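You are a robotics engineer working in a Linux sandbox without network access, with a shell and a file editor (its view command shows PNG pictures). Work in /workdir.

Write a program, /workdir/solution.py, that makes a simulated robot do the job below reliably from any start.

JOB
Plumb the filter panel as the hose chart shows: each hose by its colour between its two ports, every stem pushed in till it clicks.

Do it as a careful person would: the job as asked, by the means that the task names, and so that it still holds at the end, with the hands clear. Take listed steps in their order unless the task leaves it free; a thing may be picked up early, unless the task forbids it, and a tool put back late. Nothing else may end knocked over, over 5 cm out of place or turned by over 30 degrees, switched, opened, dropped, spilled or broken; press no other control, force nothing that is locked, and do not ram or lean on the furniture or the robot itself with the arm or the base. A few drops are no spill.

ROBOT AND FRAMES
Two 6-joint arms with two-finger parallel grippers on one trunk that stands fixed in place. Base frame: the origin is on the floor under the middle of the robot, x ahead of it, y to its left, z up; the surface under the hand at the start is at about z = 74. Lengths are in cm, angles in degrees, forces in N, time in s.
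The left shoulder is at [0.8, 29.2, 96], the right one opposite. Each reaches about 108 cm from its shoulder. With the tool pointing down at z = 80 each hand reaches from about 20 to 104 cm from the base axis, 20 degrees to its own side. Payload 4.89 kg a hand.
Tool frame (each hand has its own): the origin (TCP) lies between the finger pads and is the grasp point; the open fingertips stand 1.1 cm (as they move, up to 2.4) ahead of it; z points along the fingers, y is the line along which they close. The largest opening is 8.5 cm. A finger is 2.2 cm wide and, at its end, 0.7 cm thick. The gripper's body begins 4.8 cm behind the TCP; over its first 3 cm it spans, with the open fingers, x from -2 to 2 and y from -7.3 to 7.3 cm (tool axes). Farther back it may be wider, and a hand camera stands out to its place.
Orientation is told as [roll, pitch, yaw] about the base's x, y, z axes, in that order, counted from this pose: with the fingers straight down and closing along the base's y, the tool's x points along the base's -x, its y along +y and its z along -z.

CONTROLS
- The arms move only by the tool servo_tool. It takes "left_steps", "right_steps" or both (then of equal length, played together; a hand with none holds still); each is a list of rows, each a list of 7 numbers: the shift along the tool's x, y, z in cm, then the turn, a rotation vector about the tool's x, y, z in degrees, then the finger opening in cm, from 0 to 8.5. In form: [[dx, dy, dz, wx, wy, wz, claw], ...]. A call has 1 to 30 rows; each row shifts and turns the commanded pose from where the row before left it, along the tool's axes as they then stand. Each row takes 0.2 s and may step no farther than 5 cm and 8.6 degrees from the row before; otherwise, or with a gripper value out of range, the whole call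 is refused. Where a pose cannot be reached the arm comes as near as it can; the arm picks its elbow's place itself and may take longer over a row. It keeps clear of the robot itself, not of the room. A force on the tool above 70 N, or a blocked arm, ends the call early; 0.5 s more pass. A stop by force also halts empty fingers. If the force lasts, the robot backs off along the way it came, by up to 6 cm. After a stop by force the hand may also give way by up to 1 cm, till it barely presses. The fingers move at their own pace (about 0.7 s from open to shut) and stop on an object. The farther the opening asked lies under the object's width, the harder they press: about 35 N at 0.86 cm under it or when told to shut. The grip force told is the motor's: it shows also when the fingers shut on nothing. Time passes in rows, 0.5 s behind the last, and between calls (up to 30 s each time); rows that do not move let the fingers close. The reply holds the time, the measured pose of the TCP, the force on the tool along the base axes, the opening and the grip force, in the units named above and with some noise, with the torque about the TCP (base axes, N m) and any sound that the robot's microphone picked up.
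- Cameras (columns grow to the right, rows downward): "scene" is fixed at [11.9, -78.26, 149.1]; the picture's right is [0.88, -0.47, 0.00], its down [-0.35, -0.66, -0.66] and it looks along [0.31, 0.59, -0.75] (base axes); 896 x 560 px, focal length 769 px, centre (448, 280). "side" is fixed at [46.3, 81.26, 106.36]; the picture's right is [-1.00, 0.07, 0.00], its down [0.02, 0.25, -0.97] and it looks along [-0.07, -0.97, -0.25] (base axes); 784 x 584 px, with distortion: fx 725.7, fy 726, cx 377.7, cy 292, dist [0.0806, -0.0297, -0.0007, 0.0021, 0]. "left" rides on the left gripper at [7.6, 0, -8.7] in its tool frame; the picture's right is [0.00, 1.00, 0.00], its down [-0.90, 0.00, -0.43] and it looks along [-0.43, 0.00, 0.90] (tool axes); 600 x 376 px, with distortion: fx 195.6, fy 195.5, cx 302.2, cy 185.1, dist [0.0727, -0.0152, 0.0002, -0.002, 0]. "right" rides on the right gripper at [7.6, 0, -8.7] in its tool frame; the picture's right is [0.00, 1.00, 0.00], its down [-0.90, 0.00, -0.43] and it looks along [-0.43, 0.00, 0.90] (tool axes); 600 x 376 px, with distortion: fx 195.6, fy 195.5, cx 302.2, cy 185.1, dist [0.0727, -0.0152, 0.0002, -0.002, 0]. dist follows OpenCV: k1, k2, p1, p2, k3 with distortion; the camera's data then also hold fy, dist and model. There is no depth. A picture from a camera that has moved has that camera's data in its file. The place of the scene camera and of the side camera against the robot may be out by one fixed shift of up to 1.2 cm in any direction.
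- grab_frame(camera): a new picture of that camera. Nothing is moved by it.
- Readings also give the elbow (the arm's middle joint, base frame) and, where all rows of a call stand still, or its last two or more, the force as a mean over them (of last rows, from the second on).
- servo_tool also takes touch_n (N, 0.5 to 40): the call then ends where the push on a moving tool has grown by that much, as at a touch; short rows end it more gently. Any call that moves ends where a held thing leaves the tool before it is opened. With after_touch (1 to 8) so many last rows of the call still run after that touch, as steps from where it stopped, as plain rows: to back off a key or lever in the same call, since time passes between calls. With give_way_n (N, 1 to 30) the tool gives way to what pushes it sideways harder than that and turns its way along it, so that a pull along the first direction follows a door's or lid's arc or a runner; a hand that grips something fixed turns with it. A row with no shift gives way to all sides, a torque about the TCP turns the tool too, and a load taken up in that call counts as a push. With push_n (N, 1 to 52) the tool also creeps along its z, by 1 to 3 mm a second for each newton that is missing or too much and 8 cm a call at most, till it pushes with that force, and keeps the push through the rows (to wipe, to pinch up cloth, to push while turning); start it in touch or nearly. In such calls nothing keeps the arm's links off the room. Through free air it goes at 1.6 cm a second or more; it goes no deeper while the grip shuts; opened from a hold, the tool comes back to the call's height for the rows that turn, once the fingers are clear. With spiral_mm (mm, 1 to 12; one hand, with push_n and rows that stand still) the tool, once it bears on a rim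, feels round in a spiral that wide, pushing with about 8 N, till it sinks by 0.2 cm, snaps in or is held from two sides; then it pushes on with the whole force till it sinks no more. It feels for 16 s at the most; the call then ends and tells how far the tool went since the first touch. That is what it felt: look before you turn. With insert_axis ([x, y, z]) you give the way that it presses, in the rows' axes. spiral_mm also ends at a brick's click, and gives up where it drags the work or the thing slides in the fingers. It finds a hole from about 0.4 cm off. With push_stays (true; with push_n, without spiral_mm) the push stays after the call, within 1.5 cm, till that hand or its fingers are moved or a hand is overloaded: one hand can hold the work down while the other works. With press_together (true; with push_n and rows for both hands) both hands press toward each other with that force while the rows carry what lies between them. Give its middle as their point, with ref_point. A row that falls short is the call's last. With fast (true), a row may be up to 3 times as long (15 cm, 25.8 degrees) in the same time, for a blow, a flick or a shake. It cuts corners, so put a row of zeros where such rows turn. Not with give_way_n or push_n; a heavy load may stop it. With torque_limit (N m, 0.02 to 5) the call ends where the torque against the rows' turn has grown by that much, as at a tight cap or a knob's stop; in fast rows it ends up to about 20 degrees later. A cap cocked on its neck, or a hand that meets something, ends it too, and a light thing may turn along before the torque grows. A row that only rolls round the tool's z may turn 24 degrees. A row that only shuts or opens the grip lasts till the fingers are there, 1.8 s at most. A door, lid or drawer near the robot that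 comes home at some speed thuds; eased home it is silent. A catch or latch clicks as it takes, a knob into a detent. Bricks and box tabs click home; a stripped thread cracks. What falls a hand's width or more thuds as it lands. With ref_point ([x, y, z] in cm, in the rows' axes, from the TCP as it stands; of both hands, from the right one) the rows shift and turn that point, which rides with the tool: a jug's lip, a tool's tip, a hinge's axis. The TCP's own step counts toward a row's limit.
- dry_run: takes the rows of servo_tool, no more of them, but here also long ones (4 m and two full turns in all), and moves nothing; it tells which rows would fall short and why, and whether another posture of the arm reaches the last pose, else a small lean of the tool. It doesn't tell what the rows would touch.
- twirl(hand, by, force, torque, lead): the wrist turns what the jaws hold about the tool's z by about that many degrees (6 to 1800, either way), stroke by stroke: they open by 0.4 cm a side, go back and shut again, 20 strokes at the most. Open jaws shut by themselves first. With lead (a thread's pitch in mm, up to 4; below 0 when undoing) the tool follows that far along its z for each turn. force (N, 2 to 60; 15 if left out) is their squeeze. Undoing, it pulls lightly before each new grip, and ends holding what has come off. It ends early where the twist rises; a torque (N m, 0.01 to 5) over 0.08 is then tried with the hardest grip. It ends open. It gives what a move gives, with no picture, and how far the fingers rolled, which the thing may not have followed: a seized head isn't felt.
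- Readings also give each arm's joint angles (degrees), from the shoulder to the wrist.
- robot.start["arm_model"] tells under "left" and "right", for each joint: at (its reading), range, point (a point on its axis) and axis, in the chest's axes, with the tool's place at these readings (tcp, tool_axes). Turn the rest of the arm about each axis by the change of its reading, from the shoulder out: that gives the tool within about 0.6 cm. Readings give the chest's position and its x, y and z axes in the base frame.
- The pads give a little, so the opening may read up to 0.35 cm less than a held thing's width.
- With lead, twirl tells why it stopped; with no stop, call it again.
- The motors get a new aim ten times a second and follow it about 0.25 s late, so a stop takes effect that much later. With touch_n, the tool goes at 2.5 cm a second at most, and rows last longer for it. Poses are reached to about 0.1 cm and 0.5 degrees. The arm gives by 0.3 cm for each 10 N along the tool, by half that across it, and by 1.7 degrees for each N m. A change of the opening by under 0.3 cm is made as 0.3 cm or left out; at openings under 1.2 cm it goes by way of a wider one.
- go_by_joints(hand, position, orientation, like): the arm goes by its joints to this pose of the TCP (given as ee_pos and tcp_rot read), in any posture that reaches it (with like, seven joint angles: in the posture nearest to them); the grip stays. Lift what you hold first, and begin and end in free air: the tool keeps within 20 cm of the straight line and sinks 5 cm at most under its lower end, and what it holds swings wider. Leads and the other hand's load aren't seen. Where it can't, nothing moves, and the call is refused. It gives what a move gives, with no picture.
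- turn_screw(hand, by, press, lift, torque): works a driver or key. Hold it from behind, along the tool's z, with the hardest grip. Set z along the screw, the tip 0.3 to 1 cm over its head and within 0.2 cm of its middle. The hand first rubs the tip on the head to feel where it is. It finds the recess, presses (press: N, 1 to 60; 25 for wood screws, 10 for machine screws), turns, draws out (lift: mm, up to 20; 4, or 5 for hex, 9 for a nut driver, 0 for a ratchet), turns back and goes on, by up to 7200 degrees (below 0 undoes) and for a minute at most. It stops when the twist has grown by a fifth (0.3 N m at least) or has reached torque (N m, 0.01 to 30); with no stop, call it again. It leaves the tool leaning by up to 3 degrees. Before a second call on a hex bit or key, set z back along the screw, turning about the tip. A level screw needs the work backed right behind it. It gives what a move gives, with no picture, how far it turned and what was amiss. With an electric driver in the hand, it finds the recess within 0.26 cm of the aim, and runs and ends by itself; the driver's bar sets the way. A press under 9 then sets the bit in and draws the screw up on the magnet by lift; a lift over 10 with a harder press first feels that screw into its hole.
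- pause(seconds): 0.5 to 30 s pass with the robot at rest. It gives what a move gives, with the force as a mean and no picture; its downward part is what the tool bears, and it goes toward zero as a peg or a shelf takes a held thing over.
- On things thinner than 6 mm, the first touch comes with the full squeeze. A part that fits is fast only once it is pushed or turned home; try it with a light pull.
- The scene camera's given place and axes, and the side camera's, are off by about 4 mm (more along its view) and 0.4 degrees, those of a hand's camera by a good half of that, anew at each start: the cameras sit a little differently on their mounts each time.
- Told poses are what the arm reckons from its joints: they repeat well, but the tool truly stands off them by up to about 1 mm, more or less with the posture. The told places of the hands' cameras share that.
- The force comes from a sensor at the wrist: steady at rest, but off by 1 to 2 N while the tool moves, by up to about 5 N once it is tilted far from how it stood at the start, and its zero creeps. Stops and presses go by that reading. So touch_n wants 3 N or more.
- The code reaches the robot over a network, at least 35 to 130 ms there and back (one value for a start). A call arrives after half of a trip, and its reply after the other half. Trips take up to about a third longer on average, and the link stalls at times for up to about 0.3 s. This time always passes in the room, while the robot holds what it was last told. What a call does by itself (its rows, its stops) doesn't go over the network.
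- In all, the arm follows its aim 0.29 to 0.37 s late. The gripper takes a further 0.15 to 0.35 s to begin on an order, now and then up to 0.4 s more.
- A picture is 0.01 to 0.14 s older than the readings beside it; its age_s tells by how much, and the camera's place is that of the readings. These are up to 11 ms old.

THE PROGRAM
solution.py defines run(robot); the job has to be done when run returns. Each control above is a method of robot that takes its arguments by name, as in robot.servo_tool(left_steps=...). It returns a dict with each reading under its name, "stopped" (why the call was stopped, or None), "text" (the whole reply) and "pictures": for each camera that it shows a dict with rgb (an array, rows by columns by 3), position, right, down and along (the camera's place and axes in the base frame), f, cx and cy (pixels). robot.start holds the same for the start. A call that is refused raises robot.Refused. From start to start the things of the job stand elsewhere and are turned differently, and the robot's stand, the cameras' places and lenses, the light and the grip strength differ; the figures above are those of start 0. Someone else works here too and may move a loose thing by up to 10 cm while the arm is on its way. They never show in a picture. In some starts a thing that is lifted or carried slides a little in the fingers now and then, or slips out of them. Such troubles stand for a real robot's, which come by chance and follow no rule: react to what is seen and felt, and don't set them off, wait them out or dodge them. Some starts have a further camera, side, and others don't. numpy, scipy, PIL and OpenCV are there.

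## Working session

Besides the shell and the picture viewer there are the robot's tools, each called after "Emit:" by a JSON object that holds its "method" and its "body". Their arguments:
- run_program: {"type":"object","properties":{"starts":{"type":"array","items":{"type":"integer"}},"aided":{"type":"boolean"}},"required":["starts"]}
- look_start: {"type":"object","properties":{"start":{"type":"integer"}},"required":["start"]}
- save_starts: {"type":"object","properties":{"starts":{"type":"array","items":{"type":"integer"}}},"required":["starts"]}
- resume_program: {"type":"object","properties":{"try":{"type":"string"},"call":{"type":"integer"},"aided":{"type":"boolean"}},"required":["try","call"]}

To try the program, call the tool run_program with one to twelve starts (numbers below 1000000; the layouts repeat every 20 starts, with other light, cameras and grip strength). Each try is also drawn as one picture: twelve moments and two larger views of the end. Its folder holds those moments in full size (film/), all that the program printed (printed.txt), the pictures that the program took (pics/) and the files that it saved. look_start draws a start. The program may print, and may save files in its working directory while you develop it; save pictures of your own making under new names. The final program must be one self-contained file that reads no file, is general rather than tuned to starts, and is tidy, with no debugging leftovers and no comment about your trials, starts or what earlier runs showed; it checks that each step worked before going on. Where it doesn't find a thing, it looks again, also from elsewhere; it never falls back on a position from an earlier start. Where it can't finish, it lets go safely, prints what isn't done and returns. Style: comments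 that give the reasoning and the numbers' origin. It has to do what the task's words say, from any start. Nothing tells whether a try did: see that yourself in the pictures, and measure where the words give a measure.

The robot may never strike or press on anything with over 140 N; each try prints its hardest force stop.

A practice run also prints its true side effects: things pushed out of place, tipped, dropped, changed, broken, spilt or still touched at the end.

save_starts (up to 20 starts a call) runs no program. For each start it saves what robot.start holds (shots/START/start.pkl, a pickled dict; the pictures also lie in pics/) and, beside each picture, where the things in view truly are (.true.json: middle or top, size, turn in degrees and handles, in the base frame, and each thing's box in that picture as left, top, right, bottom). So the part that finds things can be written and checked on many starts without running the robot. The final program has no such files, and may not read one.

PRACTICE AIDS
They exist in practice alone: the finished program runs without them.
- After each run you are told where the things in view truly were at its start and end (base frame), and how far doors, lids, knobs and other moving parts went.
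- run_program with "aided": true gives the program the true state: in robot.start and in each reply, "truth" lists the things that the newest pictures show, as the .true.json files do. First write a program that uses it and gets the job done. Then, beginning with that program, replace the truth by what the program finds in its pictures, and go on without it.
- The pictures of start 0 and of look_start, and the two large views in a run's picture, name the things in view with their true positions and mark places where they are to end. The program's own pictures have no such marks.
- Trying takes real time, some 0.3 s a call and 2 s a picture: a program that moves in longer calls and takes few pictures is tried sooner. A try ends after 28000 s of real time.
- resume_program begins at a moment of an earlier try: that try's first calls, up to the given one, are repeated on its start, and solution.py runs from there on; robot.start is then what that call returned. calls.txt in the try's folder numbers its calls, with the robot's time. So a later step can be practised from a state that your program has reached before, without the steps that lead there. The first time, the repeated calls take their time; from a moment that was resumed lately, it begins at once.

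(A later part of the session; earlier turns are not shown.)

```bash
cd /workdir; cat src/d_panel.py src/e_chart.py src/f_room.py
```

```text
# --------------------------------------------------------------------------------------------------------- the panel
class Panel:
    """The panel's place (x, y, z of its frame's origin, and yaw)."""

    def __init__(self, place):
        self.place = np.array(place, float)
        self.origin, self.yaw, self.axes = self.place[:3], self.place[3], about_z(self.place[3])
        self.table = self.origin[2] - PORT_HEIGHT

    def to_base(self, points):
        return np.asarray(points, float) @ self.axes.T + self.origin

    def to_panel(self, points):
        return (np.asarray(points, float) - self.origin) @ self.axes

    def port(self, name):
        return self.to_base([*PORTS[name], 0])


def bore_contrast(grey, step):
    """How much darker (log ratio) each spot of a top view is than the darkest part of a ring round it.

    An empty port is a dark bore of 0.33 cm radius in a flat top of 0.7 cm radius."""
    level = cv2.GaussianBlur(np.log(grey + 12), (0, 0), 0.12 / step)
    ring = [cv2.warpAffine(level, np.float32([[1, 0, x], [0, 1, y]]), level.shape[::-1], borderMode=cv2.BORDER_REPLICATE)
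            for x, y, _ in heading(np.arange(0., 360, 45)) * 0.68 / step]
    return np.min(ring, 0) - level


def search_panel(view, height):
    """The place where the panel fits a picture from above best, and how well (about 1 in plain view).

    Its landmarks stay in sight when hoses are on it: the edge of the white plate, and the black and the blue cartridge."""
    half_depth, half_width, thickness = PLATE
    edge = np.array([(x, side * half_width, 0, side) for x in np.linspace(-9, 9, 8) for side in (-1, 1)]
                    + [(side * half_depth, y, side, 0) for y in (-20, -16, -9, 0, 9, 16, 20) for side in (-1, 1)])
    tops = {y: [(x, y, z + radius) for x in (-4, -1.2, 1.2, 4)] for y, z, radius in CARTRIDGES}

    def fit(places, gap):
        def tint(colour, spots):
            x, y, z = np.transpose(spots)[..., None]
            yaws = places[:, 3:]
            return view.sample(view.tint(colour), places[:, None, :3] + x * heading(yaws) + y * heading(yaws + 90) + z * UP)

        inside, outside = (tint('white', np.c_[edge[:, :2] + k * edge[:, 2:], np.full(len(edge), thickness - PORT_HEIGHT)]) for k in (-gap, gap))
        marks = [np.minimum(inside - outside, 1).mean(1), np.minimum(tint('black', tops[6]) - tint('black', tops[12]), 1).mean(1),
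                 np.minimum(tint('blue', tops[-6]) - tint('blue', tops[6]), 1).mean(1)]
        return 0.7 * marks[0] + 0.3 * np.min(marks, 0)

    def refined(guess):
        return guess + climb(lambda offsets, number: fit(guess + offsets, max(1 - number / 10, 0.25)), [0.7, 0.7, 0, 2], 12)

    middles = level_grid([58, 0, height], (36, 30), 1.2).reshape(-1, 3)
    guesses = [np.c_[middles, np.full(len(middles), yaw)] for yaw in np.arange(-40., 41, 4)]
    guesses = np.array([places[fit(places, 1.2).argmax()] for places in guesses])
    places = np.array([refined(guess) for guess in guesses[np.argsort(-fit(guesses, 1.2))[:6]]])
    scores = fit(places, 0.5)
    return Panel(places[scores.argmax()]), scores.max()


def looks_into(view, mouth):
    """Whether a port is in the picture, and seen steeply enough (37 degrees) for its bore to show."""
    return view.shows(mouth) and unit(view.centre - mouth)[2] > 0.6


def find_bore(view, expected, reach):
    """The pixel of a port's bore within reach of the expected point, or None."""
    if not looks_into(view, expected):
        return None
    step = 0.05
    grid = level_grid(expected, (reach + 1, reach + 1), step)
    grey = view.sample(view.rgb[..., 0].astype(np.float32), grid)       # all port tops, the red one too, are light in red
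    contrast = bore_contrast(grey, step) * (np.linalg.norm(grid - expected, axis=-1) < reach)
    darkest = np.unravel_index(contrast.argmax(), contrast.shape)
    if contrast[darkest] < 0.15:
        return None
    middle = grid[darkest]
    for _ in range(3):
        radius = np.linalg.norm(grid - middle, axis=-1)
        rim = np.percentile(grey[(radius > 0.5) & (radius < 0.7)], 20)
        weight = np.clip(0.7 * rim + 0.3 * grey[darkest] - grey, 0, None) * (radius < 0.55)
        if not weight.any():
            return None
        middle = np.tensordot(weight, grid, 2) / weight.sum()
    return view.pixel(middle)


def fit_panel(pictures, panel, mount, names, free_mount=False):
    """Fit the panel's place, and if asked the camera's mount, to the bores of the named ports in one hand's pictures.

    Returns panel, mount, the number of sightings that agree and their rms error in pixels."""
    grid = np.array([(*PORTS[name], 0) for name in names]).reshape(-1, 3)
    # Spreads: the told mounting errors; the panel may slide and turn, but it stands on the table.
    spread = np.r_[np.repeat([0.25, np.radians(0.25)], 3) * (1 if free_mount else 1e-3), 1, 1, 0.03 if free_mount else 1e-3, 1]
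    x = expected = np.r_[mount, panel.place]
    for reach in (1.0, 0.6, 0.4):
        ports = Panel(x[6:]).to_base(grid)
        seen = [[(i, pixel) for i, port in enumerate(ports) if (pixel := find_bore(View(p, x[:6]), port, reach)) is not None]
                for p in pictures]
        seen = [(p, [i for i, _ in s], np.array([pixel for _, pixel in s])) for p, s in zip(pictures, seen) if s]
        if not seen:
            return panel, mount, 0, np.inf

        def errors(x):
            ports = Panel(x[6:]).to_base(grid)
            return np.concatenate([View(p, x[:6]).pixel(ports[indices]) - pixels for p, indices, pixels in seen])

        x = least_squares(lambda x: np.r_[errors(x).ravel() / 0.4, (x - expected) / spread], x, loss='soft_l1', x_scale=spread).x
    error = np.linalg.norm(errors(x), axis=1)
    good = error < 1.5
    return Panel(x[6:]), x[:6], int(good.sum()), float(np.sqrt(np.sum(error[good] ** 2) / max(good.sum(), 1)))



# --------------------------------------------------------------------------------------------------------- the chart
# The chart is an A3 sheet on an easel. On it, u runs from the middle to the left and v from the lower edge upward.
# It shows the panel from above; each port is a circle of 1.7 cm radius. All measured in a rectified picture.
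CHART_SIZE, CHART_LEAN, CHART_FOOT = (42., 29.7), 30., 1.5      # width and height; lean; lower edge above the table
CHART_PORTS = {name: np.array([0.95 * y, 14.7 + 1.14 * x]) for name, (x, y) in PORTS.items()}


def chart_points(places, spots):
    """Where spots (u, v) of the sheet lie for each place of the chart (x, y, z of its lower edge's middle, and yaw)."""
    places, spots, lean = np.asarray(places)[..., None, :], np.asarray(spots, float), np.radians(CHART_LEAN)
    upward = heading(places[..., 3]) * np.sin(lean) + UP * np.cos(lean)
    return places[..., :3] + spots[..., :1] * heading(places[..., 3] + 90) + spots[..., 1:] * upward


def search_chart(views, panel):
    """The chart's place behind the panel, and how well it fits. The landmarks are the black and the blue cartridge of
    its drawing, 3.7 cm wide, each with white circles at its ends."""
    rows = (6.7, 11, 12.5, 17, 18.5, 22.7)
    inside = [(u, v) for u in (-1.45, 1.45) for v in rows]
    outside = [(u, v) for u in (-2.3, 2.3) for v in rows] + [(u, v) for u in (-1, 1) for v in (5.5, 23.9)]
    circles = [(u, v + up) for v in (8.3, 21.1) for u, up in ((-1.25, 0.5), (1.25, -0.5), (0, -1.25), (0, 1.25))]
    spots = np.array(inside + outside + circles)
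    weights = np.concatenate([np.full(len(part), weight / len(part)) for part, weight in ((inside, 1), (outside, -0.5), (circles, -0.5))])

    def fit(places):
        marks = [np.mean([np.minimum(view.sample(view.tint(colour), chart_points(places, spots + [CHART_PORTS[port][0], 0])) @ weights, 1)
                          for view in views], 0) for colour, port in (('black', 'CARBON IN'), ('blue', 'MEMBRANE IN'))]
        return (np.min(marks, 0) + np.mean(marks, 0)) / 2

    feet = panel.to_base(level_grid([27, 0, CHART_FOOT - PORT_HEIGHT], (16, 22), 0.7)).reshape(-1, 3)
    guesses = [np.c_[feet, np.full(len(feet), panel.yaw + yaw)] for yaw in np.arange(-35, 36, 7.)]
    best = np.vstack(guesses)[np.concatenate([fit(places) for places in guesses]).argmax()]
    place = best + climb(lambda offsets, _: fit(best + offsets), [0.5, 0.5, 0.2, 4], 12)
    return place, fit(place)


def drawn_line(first, second):
    """Spots along the line between two ports, outside their circles. The chart leads a line that would run through
    a third port of the same row round it, 2.9 cm to the outside."""
    a, b = CHART_PORTS[first], CHART_PORTS[second]
    if a[1] == b[1] and abs(a[0] - b[0]) > 8:
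        return np.linspace(a + 2.4 * unit(b - a), b + 2.4 * unit(a - b), 20) + [0, 2.9 * np.sign(a[1] - CHART_PORTS['PURE'][1])]
    return np.linspace(a + 2.2 * unit(b - a), b + 2.2 * unit(a - b), 20)


def read_chart(views, place):
    """The chart's lines as (colour, port, port). A line is a stripe that stands out in its colour from the paper
    0.8 cm to both sides for most of its length; the clearest ones are taken first, and no port has two."""
    found = []
    for first, second in combinations(PORTS, 2):
        line = drawn_line(first, second)
        across = unit(line[-1] - line[0])[::-1] * [1, -1]
        points = chart_points(place, line + (np.arange(-0.3, 0.31, 0.15)[:, None] + [0, -0.8, 0.8])[..., None, None] * across)
        for colour in COLOURS:
            tints = np.array([view.sample(view.tint(colour), points) for view in views])
            clear = np.percentile(tints[:, :, 0] - tints[:, :, 1:].max(2), 40, axis=-1).max()
            found.append((clear * (0.3 if colour == 'black' else 1), colour, first, second))        # colours are dark too
    lines = []
    for clear, colour, first, second in sorted(found, reverse=True):
        if clear > 0.15 and not any(port in line for line in lines for port in (first, second)):
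            lines.append((colour, first, second))
    return lines


# ------------------------------------------------------------------------------------------- room for the hand to move
NO_LOAD = np.empty((0, 4))


def gripper_spheres(opening):
    """The gripper as spheres (x, y, z, radius) in the tool frame, after the robot's description and its pictures."""
    half, tip = opening / 2, 2.4 - 1.3 * (opening / 8.5) ** 2
    side = [(x, half + 0.35, tip - back, 0.35) for x in (-0.75, 0.75) for back in (0.35, 1.4, 2.6)]
    side += [(0, half + 1.2, tip - 4.2, 1.2), (0, 0.6 * half + 3, -4, 1.4), (0, 0.2 * half + 4.9, -7, 1.6),
             (0, 0.5 * half + 1, -4.5, 2), (-4.3, 1, -9.7, 1.3), (-4.3, 1, -11.5, 1.3)]
    middle = [(0, 0, -7.5, 3), (0, 0, -12.5, 3.9), (0, 0, -16, 4), (0, 0, -20, 4.2), (8.1, 0, -10, 1.8), (5.5, 0, -11.5, 1.5)]
    return np.array(side + [(x, -y, z, r) for x, y, z, r in side] + middle)


def arch(a, b):
    """Points along a hose that rises from the ports a and b. It keeps its tight bend, so its legs lean together
    up to a height of 14 cm."""
    rise = np.linspace(0, 1, 16)[:, None]
    inward = 0.9 * np.clip(1.4 * rise - 0.4, 0, 1) ** 1.3
    return np.vstack([port + ((a + b) / 2 - port) * inward + 14 * UP * rise for port in (a, b)])


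@dataclass
class Room:
    """What the hands must keep clear of."""
    arms: list
    panel: Panel = None
    chart: np.ndarray = None                        # middle of its lower edge and yaw
    standing: dict = field(default_factory=dict)    # link -> points along its hose, in the panel frame

    def including(self, link, line):
        """The room as it would be with the link's hose along this line."""
        return replace(self, standing={**self.standing, link: self.panel.to_panel(line)})

    def distance(self, points):
        """From each point to the nearest obstacle. What is not yet located is assumed to fill all its likely room."""
        table = self.panel.table if self.panel else NOMINAL_TABLE
        distance = np.min([points[..., 2] - table, box_distance(points, (-50, -60, 0), (16, 60, 81)),        # own stand
                           box_distance(points, (-50, -25, 0), (9, 25, 104))], 0)                            # and trunk
        if self.panel is None:
            return np.minimum(distance, points[..., 2] - table - 22)
        local = self.panel.to_panel(points)
        if self.chart is None:
            distance = np.minimum(distance, box_distance(local, (19, -36, -9), (50, 36, 19)))
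        else:
            across, upward = chart_points(self.chart, np.eye(2)) - self.chart[:3]
            on_sheet = (points - self.chart[:3]) @ np.c_[across, upward, np.cross(across, upward)]
            half, height = CHART_SIZE[0] / 2, CHART_SIZE[1]
            distance = np.minimum(distance, box_distance(on_sheet, (-half, -3, -0.5), (half, height, 14)))   # with its easel
        distance = np.minimum(distance, box_distance(points - self.panel.origin, *STOCK_CORNER))
        plate = np.array([PLATE[0], PLATE[1], PLATE[2] - PORT_HEIGHT])
        distance = np.minimum(distance, box_distance(local, plate * [-1, -1, 2], plate))
        near = np.all(np.abs(local) < [22, 34, 26], -1)
        local, nearest = local[near], distance[near]
        for y, height, radius in CARTRIDGES:
            nearest = np.minimum(nearest, segment_distance(local, np.array([-5.8, y, height]), np.array([5.8, y, height])) - radius)
        beside_post = np.c_[cKDTree(PORT_GRID[:, :2]).query(local[:, :2])[0], local[:, 2]]
        nearest = np.minimum(nearest, box_distance(beside_post, (-POST_RADIUS, -PORT_HEIGHT), (POST_RADIUS, 0)))
        if self.standing:
            nearest = np.minimum(nearest, cKDTree(np.vstack(list(self.standing.values()))).query(local)[0] - 0.6)
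        distance[near] = nearest
        return distance

    def gaps(self, arm, joints, load, opening):
        """For each row of joint angles, the room round each sphere of gripper, load, wrist and forearm.

        The room that the joints have left counts too, 4 degrees as 1 cm. A hose that is not held upright sags."""
        tcp, axes, links, _ = arm.forward(joints)
        spheres = np.vstack([gripper_spheres(arm.opening if opening is None else opening), load])
        links = np.concatenate([links[:, 3:], (links[:, 2:3] + 3 * links[:, 3:4]) / 4, (links[:, 2:3] + links[:, 3:4]) / 2], 1)
        centres = np.concatenate([links, tcp[:, None] + spheres[:, :3] @ axes.transpose(0, 2, 1)], 1)
        other = self.arms[arm is self.arms[0]]
        distance = np.min([self.distance(centres)] + [segment_distance(centres, *link) - 11 for link in other.resting_links], 0)
        gaps = distance - np.r_[np.full(links.shape[1], 6.5), spheres[:, 3]]
        if len(load):
            gaps[:, -len(load):] -= 2 * np.linalg.norm((axes @ unit(load[0, :3] - load[1, :3]))[:, :2], axis=1, keepdims=True)
        downward = 80 - angle_between(axes[:, :, 2], -UP)
        return np.c_[gaps, np.c_[np.minimum(joints - arm.limits[:, 0], arm.limits[:, 1] - joints), downward] / 4]

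    def pose_gaps(self, arm, poses, load, opening):
        joints, found = arm.inverse(poses)
        return np.where(found[:, None], self.gaps(arm, joints, load, opening), -99.)

    def clearance(self, arm, poses, load=NO_LOAD, opening=None):
        return self.pose_gaps(arm, poses, load, opening).min(1)

    def crowding(self, arm, poses, load=NO_LOAD, opening=None):
        """A cost for each pose that grows as parts come within 2 cm of something; infinite for an overlap."""
        gaps = self.pose_gaps(arm, poses, load, opening)
        return np.where(gaps.min(1) > -0.3, np.sum(np.maximum(2 - gaps, 0) ** 2, 1), np.inf)

    def route(self, arm, goal, load=NO_LOAD):
        """A path of poses through free air to the goal, or None.

        The joints go straight from stop to stop. The stops lie above or behind both ends, and scattered between them.
        Legs are checked only when they are part of the shortest route so far. Each part has to keep 1 cm of room, or
        what it has at the ends; less than 3 cm costs extra."""
        ends = np.array([arm.pose, goal])
        stops = [shifted(pose, rise * UP - back * tool_axes(pose[3:])[:, 2]) for pose in ends
                 for rise, back in ((3, 0), (8, 0), (15, 0), (22, 0), (0, 5), (4, 8), (10, 12))]
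        stops, found = arm.inverse(np.vstack([ends, stops]))
        if not found[:2].all():
            return None
        needed = np.minimum(self.gaps(arm, stops[:2], load, None).min(0) - 0.3, 1)
        random = np.random.default_rng(0)
        stops = stops[found]
        pairs, share = stops[random.integers(len(stops), size=(2, 150))], random.random((150, 1))
        scattered = pairs[0] * share + pairs[1] * (1 - share) + random.normal(size=(150, 6)) * [10, 10, 14, 20, 20, 15]
        stops = np.vstack([stops, scattered[self.gaps(arm, scattered, load, None).min(1) > 3][:30]])
        costs = 2 + np.linalg.norm((stops[:, None] - stops) * [0.5, 0.5, 0.4, 0.2, 0.2, 0.15], axis=-1)
        legs = {}
        for _ in range(150):
            previous = dijkstra(costs, indices=0, return_predecessors=True)[1]
            chain = [1]
            while chain[0] > 0:
                chain.insert(0, previous[chain[0]])
            if chain[0] < 0:
                break
            fresh = [leg for leg in zip(chain, chain[1:]) if leg not in legs]
            if not fresh:
                return paced(arm, *(np.concatenate(part) for part in zip(*(legs[leg] for leg in zip(chain, chain[1:])))))
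            for i, j in fresh:
                joints = np.linspace(stops[i], stops[j], 3 + int(costs[i, j] / 0.7))[1:]
                gaps = self.gaps(arm, joints, load, None)
                legs[i, j] = joints, gaps[:, :-7].min(1)
                costs[i, j] += 0.4 * np.sum(np.maximum(3 - legs[i, j][1], 0) ** 2) if np.all(gaps >= needed) else np.inf
        return None


def paced(arm, joints, room):
    """The poses of the rows along a line of joint angles. The arm cuts corners at speed, so it is slow in tight places."""
    tcp, axes, _, _ = arm.forward(joints)
    turns = np.degrees(Rotation.from_matrix(axes[:-1].transpose(0, 2, 1) @ axes[1:]).magnitude())
    rows = np.maximum(np.linalg.norm(np.diff(tcp, axis=0), axis=1) / 4.4, turns / 7.5) / np.clip(0.35 + room[1:] / 8, 0.45, 1)
    rows = np.r_[0, np.cumsum(rows)]
    tcp, axes, _, _ = arm.forward(np.column_stack([np.interp(np.linspace(0, rows[-1], int(rows[-1]) + 2), rows, angles) for angles in joints.T]))
    return np.c_[tcp, tool_angles(axes)]
```

```bash
cd /workdir; cat src/g_plugs.py src/h_hoses.py
```

```text
# ---------------------------------------------------------------------------------------------------- finding plugs
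class Plug:
    """A plug's middle and its axis, which points toward the stem's tip."""

    def __init__(self, colour, middle, axis, score=0.):
        self.colour, self.middle, self.axis, self.score = colour, np.array(middle, float), unit(axis), score
        self.tip, self.root = self.middle + self.axis * PLUG_LENGTH / 2, self.middle - self.axis * PLUG_LENGTH / 2
        self.body = self.root + self.axis * BODY_LENGTH / 2


# A plug's outline as points: place along the axis from its middle, place across it, the outward direction along and
# across, the radius of the round end that an oblique view adds there, and the part that the point belongs to.
SIDES, ENDS, TUBE, STEM, COLLAR = range(5)
SHOULDER = PLUG_LENGTH / 2 - STEM_LENGTH
BLUR = 0.05                             # a strong colour spreads this far over its edge in a picture
OUTLINE = np.array(
    [(s, side * BODY_RADIUS, 0, side, 0, SIDES) for s in (-1.75, -1.3, -0.8, -0.3, 0.15) for side in (-1, 1)]
    + [(s, side * 0.45, out, 0, 0.45, ENDS) for s, out in ((SHOULDER, 1), (-PLUG_LENGTH / 2, -1)) for side in (-1, 1)]
    + [(s, side * TUBE_RADIUS, 0, side, 0, TUBE) for s in (-2.7, -3.2) for side in (-1, 1)]
    + [(s, side * STEM_RADIUS, 0, side, 0, STEM) for s in (1.2, 1.7) for side in (-1, 1)]
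    + [(PLUG_LENGTH / 2, 0, 1, 0, 0.25, STEM), (SHOULDER, 0, -1, 0, -0.2, COLLAR)])


def outline_contrast(views, colour, middles, axes, gap, all_show=False):
    """For each guess of a plug's pose, the mean step in tint across each part of its outline, over the views that
    show it. The tint is sampled this gap inside and outside the edge."""
    along, across, out_along, out_across, rim, part = OUTLINE.T
    along, across = along + BLUR * out_along, across + BLUR * out_across
    weights = (part[:, None] == np.arange(5)) / np.bincount(part.astype(int))
    total, count = np.zeros((len(middles), 5)), np.zeros((len(middles), 1))
    for view in views:
        seen = view.shows(middles + 2 * axes) & view.shows(middles - 2 * axes) | all_show
        middle, axis = middles[seen, None], axes[seen, None]
        ray = unit(middle - view.centre)
        sideways = unit(np.cross(axis, ray))
        onward, slant = np.cross(ray, sideways), np.abs(np.sum(axis * ray, -1, keepdims=True))
        edge = middle + along[:, None] * axis + across[:, None] * sideways + (rim * out_along)[:, None] * slant * onward
        outward = gap * (out_along[:, None] * onward + out_across[:, None] * sideways)
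        if seen.any():
            pairs = np.stack([edge - outward, edge + outward])
            inside, outside = np.concatenate([view.sample(view.tint(colour), pairs[:, :, part < STEM]),
                                              view.sample(view.tint('white'), pairs[:, :, part >= STEM])], 2)
            total[seen] += (inside - outside) @ weights
            count[seen] += 1
    return total / np.maximum(count, 1)


def plug_likeness(contrast):
    """About 1 for a plug in plain view. It is low unless the body's sides and ends, collar and tube are all there."""
    needed = np.min(contrast[:, [SIDES, ENDS, COLLAR, TUBE]] * [1, 1.3, 1.2, 2.5], 1)
    return 0.5 * needed + contrast @ [0.1, 0.15, 0.05, 0.15, 0.05]


def fit_plug(views, guess, shift, turn, penalty=None):
    """Move a plug to where its outline fits the views best, going from coarse edges to fine ones.

    shift and turn are the spreads of the search along and about the base's axes; penalty weighs unlikely poses."""
    gaps = np.r_[np.full(3, 0.32), np.linspace(0.3, 0.13, 9)]
    views = [view for view in views if view.shows(guess.tip) and view.shows(guess.root)]     # the same ones for all poses

    def moved(offsets):
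        return guess.middle + offsets[..., :3], Rotation.from_rotvec(offsets[..., 3:], degrees=True).apply(guess.axis)

    def fit(offsets, number):
        contrast = outline_contrast(views, guess.colour, *moved(offsets), gaps[number], True)
        return contrast @ [1, 0.4, 0.3, 0.15, 0] - (penalty(*moved(offsets)) if penalty else 0)

    middle, axis = moved(climb(fit, np.r_[np.ones(3) * shift, np.ones(3) * turn], len(gaps)))
    score = plug_likeness(outline_contrast(views, guess.colour, middle[None], axis[None], 0.32, True))[0]
    return Plug(guess.colour, middle, axis, score)


def plug_rise(views, colour, mouth):
    """How far a plug in a port stands above its seat, or None if the port has none.

    The body's sides and the tube together show 0.5 or more where there is a plug, and 0.2 at most where there is none."""
    views = [view for view in views if view.shows(mouth) and view.shows(mouth + 4 * UP)]
    plug = fit_plug(views, Plug(colour, mouth + (SHOULDER + 0.3) * UP, -UP), np.array([0.1, 0.1, 0.3]), 1)
    sides = outline_contrast(views, colour, plug.middle[None], plug.axis[None], 0.22, True)[0, SIDES]
    tube = tube_likeness(views, colour, plug.root + np.linspace(0.8, 2.4, 5)[:, None] * UP, -plug.axis).mean()
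    rise = plug.middle - SHOULDER * UP - mouth
    return rise[2] if sides + tube > 0.38 and np.linalg.norm(rise[:2]) < 0.6 and -0.7 < rise[2] < STEM_LENGTH else None


def mean_seen(views, points, measure):
    """The mean of measure(view) over the views that show each point; 0 where none does."""
    seen = np.array([view.shows(points) for view in views])
    return np.sum(seen * np.array([measure(view) for view in views]), 0) / np.maximum(seen.sum(0), 1)


def search_plugs(views, colour, places, axes, penalty, most):
    """The plugs of a colour whose bodies are at some of the places with about one of the axes, best first.

    A patch of the colour as thick as a body, with something much whiter a stem's distance away, is worth a full test."""
    def thickness(view):
        width = 2 * BODY_RADIUS * view.focal[0] / np.median(np.linalg.norm(places - view.centre, axis=1))
        core = cv2.erode(cv2.GaussianBlur(view.tint(colour), (0, 0), width / 8), np.ones((max(int(width / 3), 1),) * 2))
        return np.minimum(view.sample(cv2.morphologyEx(core, cv2.MORPH_TOPHAT, np.ones((int(3.5 * width) | 1,) * 2)), places), 0.8)

    def stem_contrast(view):
        body, stem, tube = view.sample(view.tint('white'), bodies + np.array([0, 2.1, -2.1])[:, None, None] * axes)
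        return np.minimum(stem - np.maximum(body, tube), 0.8)

    thick = mean_seen(views, places, thickness)
    spots = np.argsort(-thick)[:min(np.sum(thick > 0.3), 12000)]
    if len(spots) == 0:
        return []
    bodies, thick, axes = np.repeat(places[spots], len(axes), 0), np.repeat(thick[spots], len(axes)), np.tile(axes, (len(spots), 1))
    promising = np.argsort(-mean_seen(views, bodies, stem_contrast) - thick)
    promising = promising[first_in_cell(bodies[promising] / 1.2, 50)][:15000]      # large dark patches must not crowd plugs out
    bodies, axes = bodies[promising], axes[promising]
    middles = bodies + axes * STEM_LENGTH / 2
    score = plug_likeness(outline_contrast(views, colour, middles, axes, 0.32))
    plugs = []
    for _ in range(most):
        best = score.argmax()
        if score[best] < 0.3:
            break
        plug = fit_plug(views, Plug(colour, middles[best], axes[best]), 0.25, 7, penalty)
        score[np.linalg.norm(bodies - bodies[best], axis=1) < 1] = 0
        score[segment_distance(bodies, plug.root, plug.middle) < 1] = 0
        if plug.score > 0.3 and all(np.linalg.norm(plug.body - other.body) > 1.1 for other in plugs):
            plugs.append(plug)
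    return sorted(plugs, key=lambda plug: -plug.score)


# ---------------------------------------------------------------------------------------------------- finding hoses
HALF_STEPS = 24
TRACE_STEP = TUBE_LENGTH / 2 / HALF_STEPS
BEND = 8 + HALF_STEPS                   # the number of the point in the middle of a hose's line


class Hose:
    """A loose hose: its plugs and the middle line of its tube from the first plug's root on. With one plug only, it is
    the half that could be followed from there."""

    def __init__(self, plugs, tube, score):
        self.plugs, self.tube, self.score, self.colour = plugs, tube, score, plugs[0].colour
        ends = [np.linspace(plug.tip, plug.root, 8) for plug in plugs]
        self.line = np.vstack([ends[0], tube] + [end[::-1] for end in ends[1:]])
        radii = [STEM_RADIUS] * 3 + [BODY_RADIUS] * 5
        self.radii = np.array(radii + [TUBE_RADIUS] * len(tube) + radii[::-1] * (len(plugs) - 1))
        self.turning = np.sum(wrapped(np.diff(azimuth(np.diff(tube, axis=0)))))     # to the left, from the first plug
        self.mouth = np.mean([plug.tip for plug in plugs], 0)                       # the U's open end
        self.forward = unit((self.mouth - self.line[BEND]) * [1, 1, 0])

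    def overhang(self, plug):
        """How far the bend would lie on the wrong side of this plug, were the hose stood on it. Some hoses are set askew;
        the weight of such a bend draws the free leg across the held one."""
        aside = np.cross(plug.axis, UP)
        return max(-(self.line[BEND] - plug.root) @ aside * np.sign((self.mouth - plug.tip) @ aside), 0)

    def inside(self, points):
        """How deep the points reach into the U, seen from above."""
        return max(cv2.pointPolygonTest(self.line[:, :2].astype(np.float32), (x, y), True) for x, y, _ in points.tolist())

    def burden(self, hoses):
        """For each point of the line, how likely it is that a hose lies across it. Heights are known to about 0.4 cm."""
        likely = np.zeros(len(self.line))
        for hose in hoses:
            offsets = hose.line - self.line[:, None]
            crossing = np.linalg.norm(offsets[..., :2], axis=-1) < self.radii[:, None] + hose.radii - 0.17
            if hose is self:
                crossing = np.triu(crossing, 15) | np.tril(crossing, -15)
            elif len(self.plugs) == len(hose.plugs) == 2 and max(self.inside(hose.line), hose.inside(self.line)) < 0.4:
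                continue                # they only touch
            likely = np.maximum(likely, np.max(crossing * np.clip(0.6 + offsets[..., 2], 0, 1), 1))
        return likely


def tube_likeness(views, colour, points, directions):
    """Up to 1 where a tube runs through the points in these directions. One view alone cannot vouch for that."""
    total, count = np.zeros(len(points)), np.zeros(len(points))
    for view in views:
        sideways = unit(np.cross(directions, points - view.centre))
        tint = view.sample(view.streaks(colour), points + np.array([0, -0.2, 0.2, -0.65, 0.65])[:, None, None] * sideways)
        seen = view.shows(points)
        total += seen * np.minimum([0.4, 0.3, 0.3, -0.2, -0.2] @ tint, 1)
        count += seen
    return (total + 0.2 * np.maximum(2 - count, 0)) / np.maximum(count, 2)


def trace_tube(views, plug, steps, aloft=None):
    """Follow the tube from a plug's root, by beam search in space. It bends smoothly; a lying one bends mostly sideways,
    and aloft gives its penalty for each height.

    Returns the likely paths, best first, with their last directions and their mean scores."""
    bends = (-26, -16, -7, 0, 7, 16, 26)
    turns = np.radians([turn for turn in product(bends, (-9, 0, 9) if aloft else bends) if np.hypot(*turn) < 28])
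    stiffness = turns ** 2 @ [0.8, 1.5 if aloft else 0.8]
    paths, directions, scores = plug.root[None, None], -plug.axis[None], np.zeros(1)
    for _ in range(steps):
        left = unit(np.cross(UP, directions + [1e-6, 0, 0]))
        directions = unit(directions[:, None] + turns[:, :1] * left[:, None]
                          + turns[:, 1:] * np.cross(directions, left)[:, None]).reshape(-1, 3)
        points = np.repeat(paths[:, -1], len(turns), 0) + TRACE_STEP * directions
        scores = ((scores[:, None] - stiffness).ravel() + tube_likeness(views, plug.colour, points, directions)
                  - (aloft(points[:, 2]) if aloft else 0))
        kept = np.argsort(-scores)[:np.sum(scores > scores.max() - 5)]
        kept = kept[first_in_cell(np.c_[points / 0.35, directions / 0.25][kept], 1)]
        kept = kept[first_in_cell(np.c_[points[:, :2], 2 * directions[:, :2]][kept], 5)][:400]    # one branch must not crowd others out
        paths = np.concatenate([paths[kept // len(turns)], points[kept, None]], 1)
        directions, scores = directions[kept], scores[kept]
    return paths, directions, scores / steps


def hose_candidates(views, colour, places, table):
    """The hoses of one colour that may lie at some of the places: pairs of plugs whose traces meet head on, and the
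    halves traced from clear plugs."""
    def unrest(middles, axes):          # most plugs lie flat on the table, and none lies under it
        height = middles[:, 2] - 0.8 * axes[:, 2] - table - BODY_RADIUS
        return 0.1 * np.abs(height) + 0.5 * np.maximum(-height, 0) + 0.3 * np.abs(axes[:, 2])

    def aloft(z):                       # a tube rests on the table if it can, and is never much above the places
        height = z - table - TUBE_RADIUS
        return 0.05 * np.clip(height, 0, 3) + np.maximum(-height, 0) + 0.2 * np.maximum(z - ceiling, 0)

    ceiling = places[:, 2].max() + 3
    plugs = [plug for plug in search_plugs(views, colour, places, heading(np.arange(0., 360, 15)), unrest, 12) if plug.score > 0.5]
    halves = [(plug, *trace_tube(views, plug, HALF_STEPS, aloft)) for plug in plugs]
    hoses = [Hose([plug], paths[0], scores[0]) for plug, paths, _, scores in halves
             if plug.score > 0.7 and scores[0] > max(1.22 - plug.score, 0.38)]
    for (plug, paths, directions, scores), (other, others, backward, other_scores) in combinations(halves, 2):
        miss = np.linalg.norm(paths[:, None, -1] - others[:, -1], axis=-1) + angle_between(directions[:, None], -backward) / 60
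        rating = np.where(miss < 2, (scores[:, None] + other_scores) / 2 - 0.1 * miss, 0)
        i, j = np.unravel_index(rating.argmax(), rating.shape)
        if rating[i, j] > 0.38:
            hoses.append(Hose([plug, other], np.vstack([paths[i, :-1], (paths[i, -1] + others[j, -1]) / 2, others[j, -2::-1]]), rating[i, j]))
    return hoses


def search_hoses(views, places, table):
    """The hoses at these places. Whole and clear ones come first; one that shares a stem with another, or mostly runs
    along another, is that one or its shadow seen a second time."""
    hoses = []
    for hose in sorted([hose for colour in COLOURS for hose in hose_candidates(views, colour, places, table)],
                       key=lambda hose: -len(hose.plugs) - hose.score - 0.3 * min(plug.score for plug in hose.plugs)):
        if not any(np.linalg.norm(plug.tip - end.tip) < 1.1 for other in hoses for end in other.plugs for plug in hose.plugs):
            if not hoses or np.mean(cKDTree(np.vstack([other.line for other in hoses])).query(hose.line)[0] < 0.7) < 0.6:
                hoses.append(hose)
    return hoses


def tube_end(views, plug, seated):
    """The plug that the tube from this one leads to. seated are the mouths of the ports that have a plug."""
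    paths, directions, scores = trace_tube(views, plug, 2 * HALF_STEPS)
    middles = paths[:, -1] + directions * PLUG_LENGTH / 2
    scores += 0.3 * plug_likeness(outline_contrast(views, plug.colour, middles, directions, 0.32))
    best = np.argmax(scores - (cKDTree(seated).query(middles)[0] < 1.5))
    return Plug(plug.colour, middles[best], directions[best])


def search_hanging(views, guess, seated, room):
    """The free plug of a hose that has one end seated, and how sure that is (about 1 in plain view).

    It is nearly always close to the guess, but it may have been pushed aside. A real plug has its tube rising from it.
    seated are the mouths of the ports that have a plug, which must not be mistaken for it."""
    def oddness(middles, axes):
        miss = np.sum(((middles - guess.middle) / [0.8, 0.8, 0.5]) ** 2, -1) + (angle_between(axes, guess.axis) / 8) ** 2
        return 0.25 * miss / (miss + 4) + (ports.query(middles[..., :2])[0] < 1.1)

    def rating(plug):
        # Where the sight lines of two seated plugs cross, there seems to be a third one.
        own_views = sum(segment_distance(seated + BODY_LENGTH / 2 * UP, view.centre, 2 * plug.body - view.centre).min() > 0.9 for view in views)
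        unreal = own_views < 2 or replace(room, standing={}).distance(np.array([plug.tip, plug.body])).min() < -0.3
        return (plug.score + trace_tube(views, plug, 12)[2][0]) / 2 - oddness(plug.middle, plug.axis) - 0.35 * unreal

    ports = cKDTree(seated[:, :2])
    places = np.vstack([level_grid(guess.body + UP * z, (6, 6), 0.25).reshape(-1, 3) for z in np.arange(-3.3, 3.4, 0.3)])
    places = places[ports.query(places[:, :2])[0] > 1.3]
    axes = unit(np.vstack([guess.axis] + [heading(np.arange(0., 360, 45)) * lean + guess.axis for lean in (0.2, 0.45)]))
    plugs = [fit_plug(views, guess, 0.3, 4, oddness), *search_plugs(views, guess.colour, places, axes, oddness, 6)]
    ratings = [rating(plug) for plug in plugs]
    print('   cands', [(round(float(r), 2), round(float(p.score), 2), (p.middle - guess.middle).round(1).tolist()) for r, p in zip(ratings, plugs)][:4])
    return plugs[int(np.argmax(ratings))], max(ratings)
```

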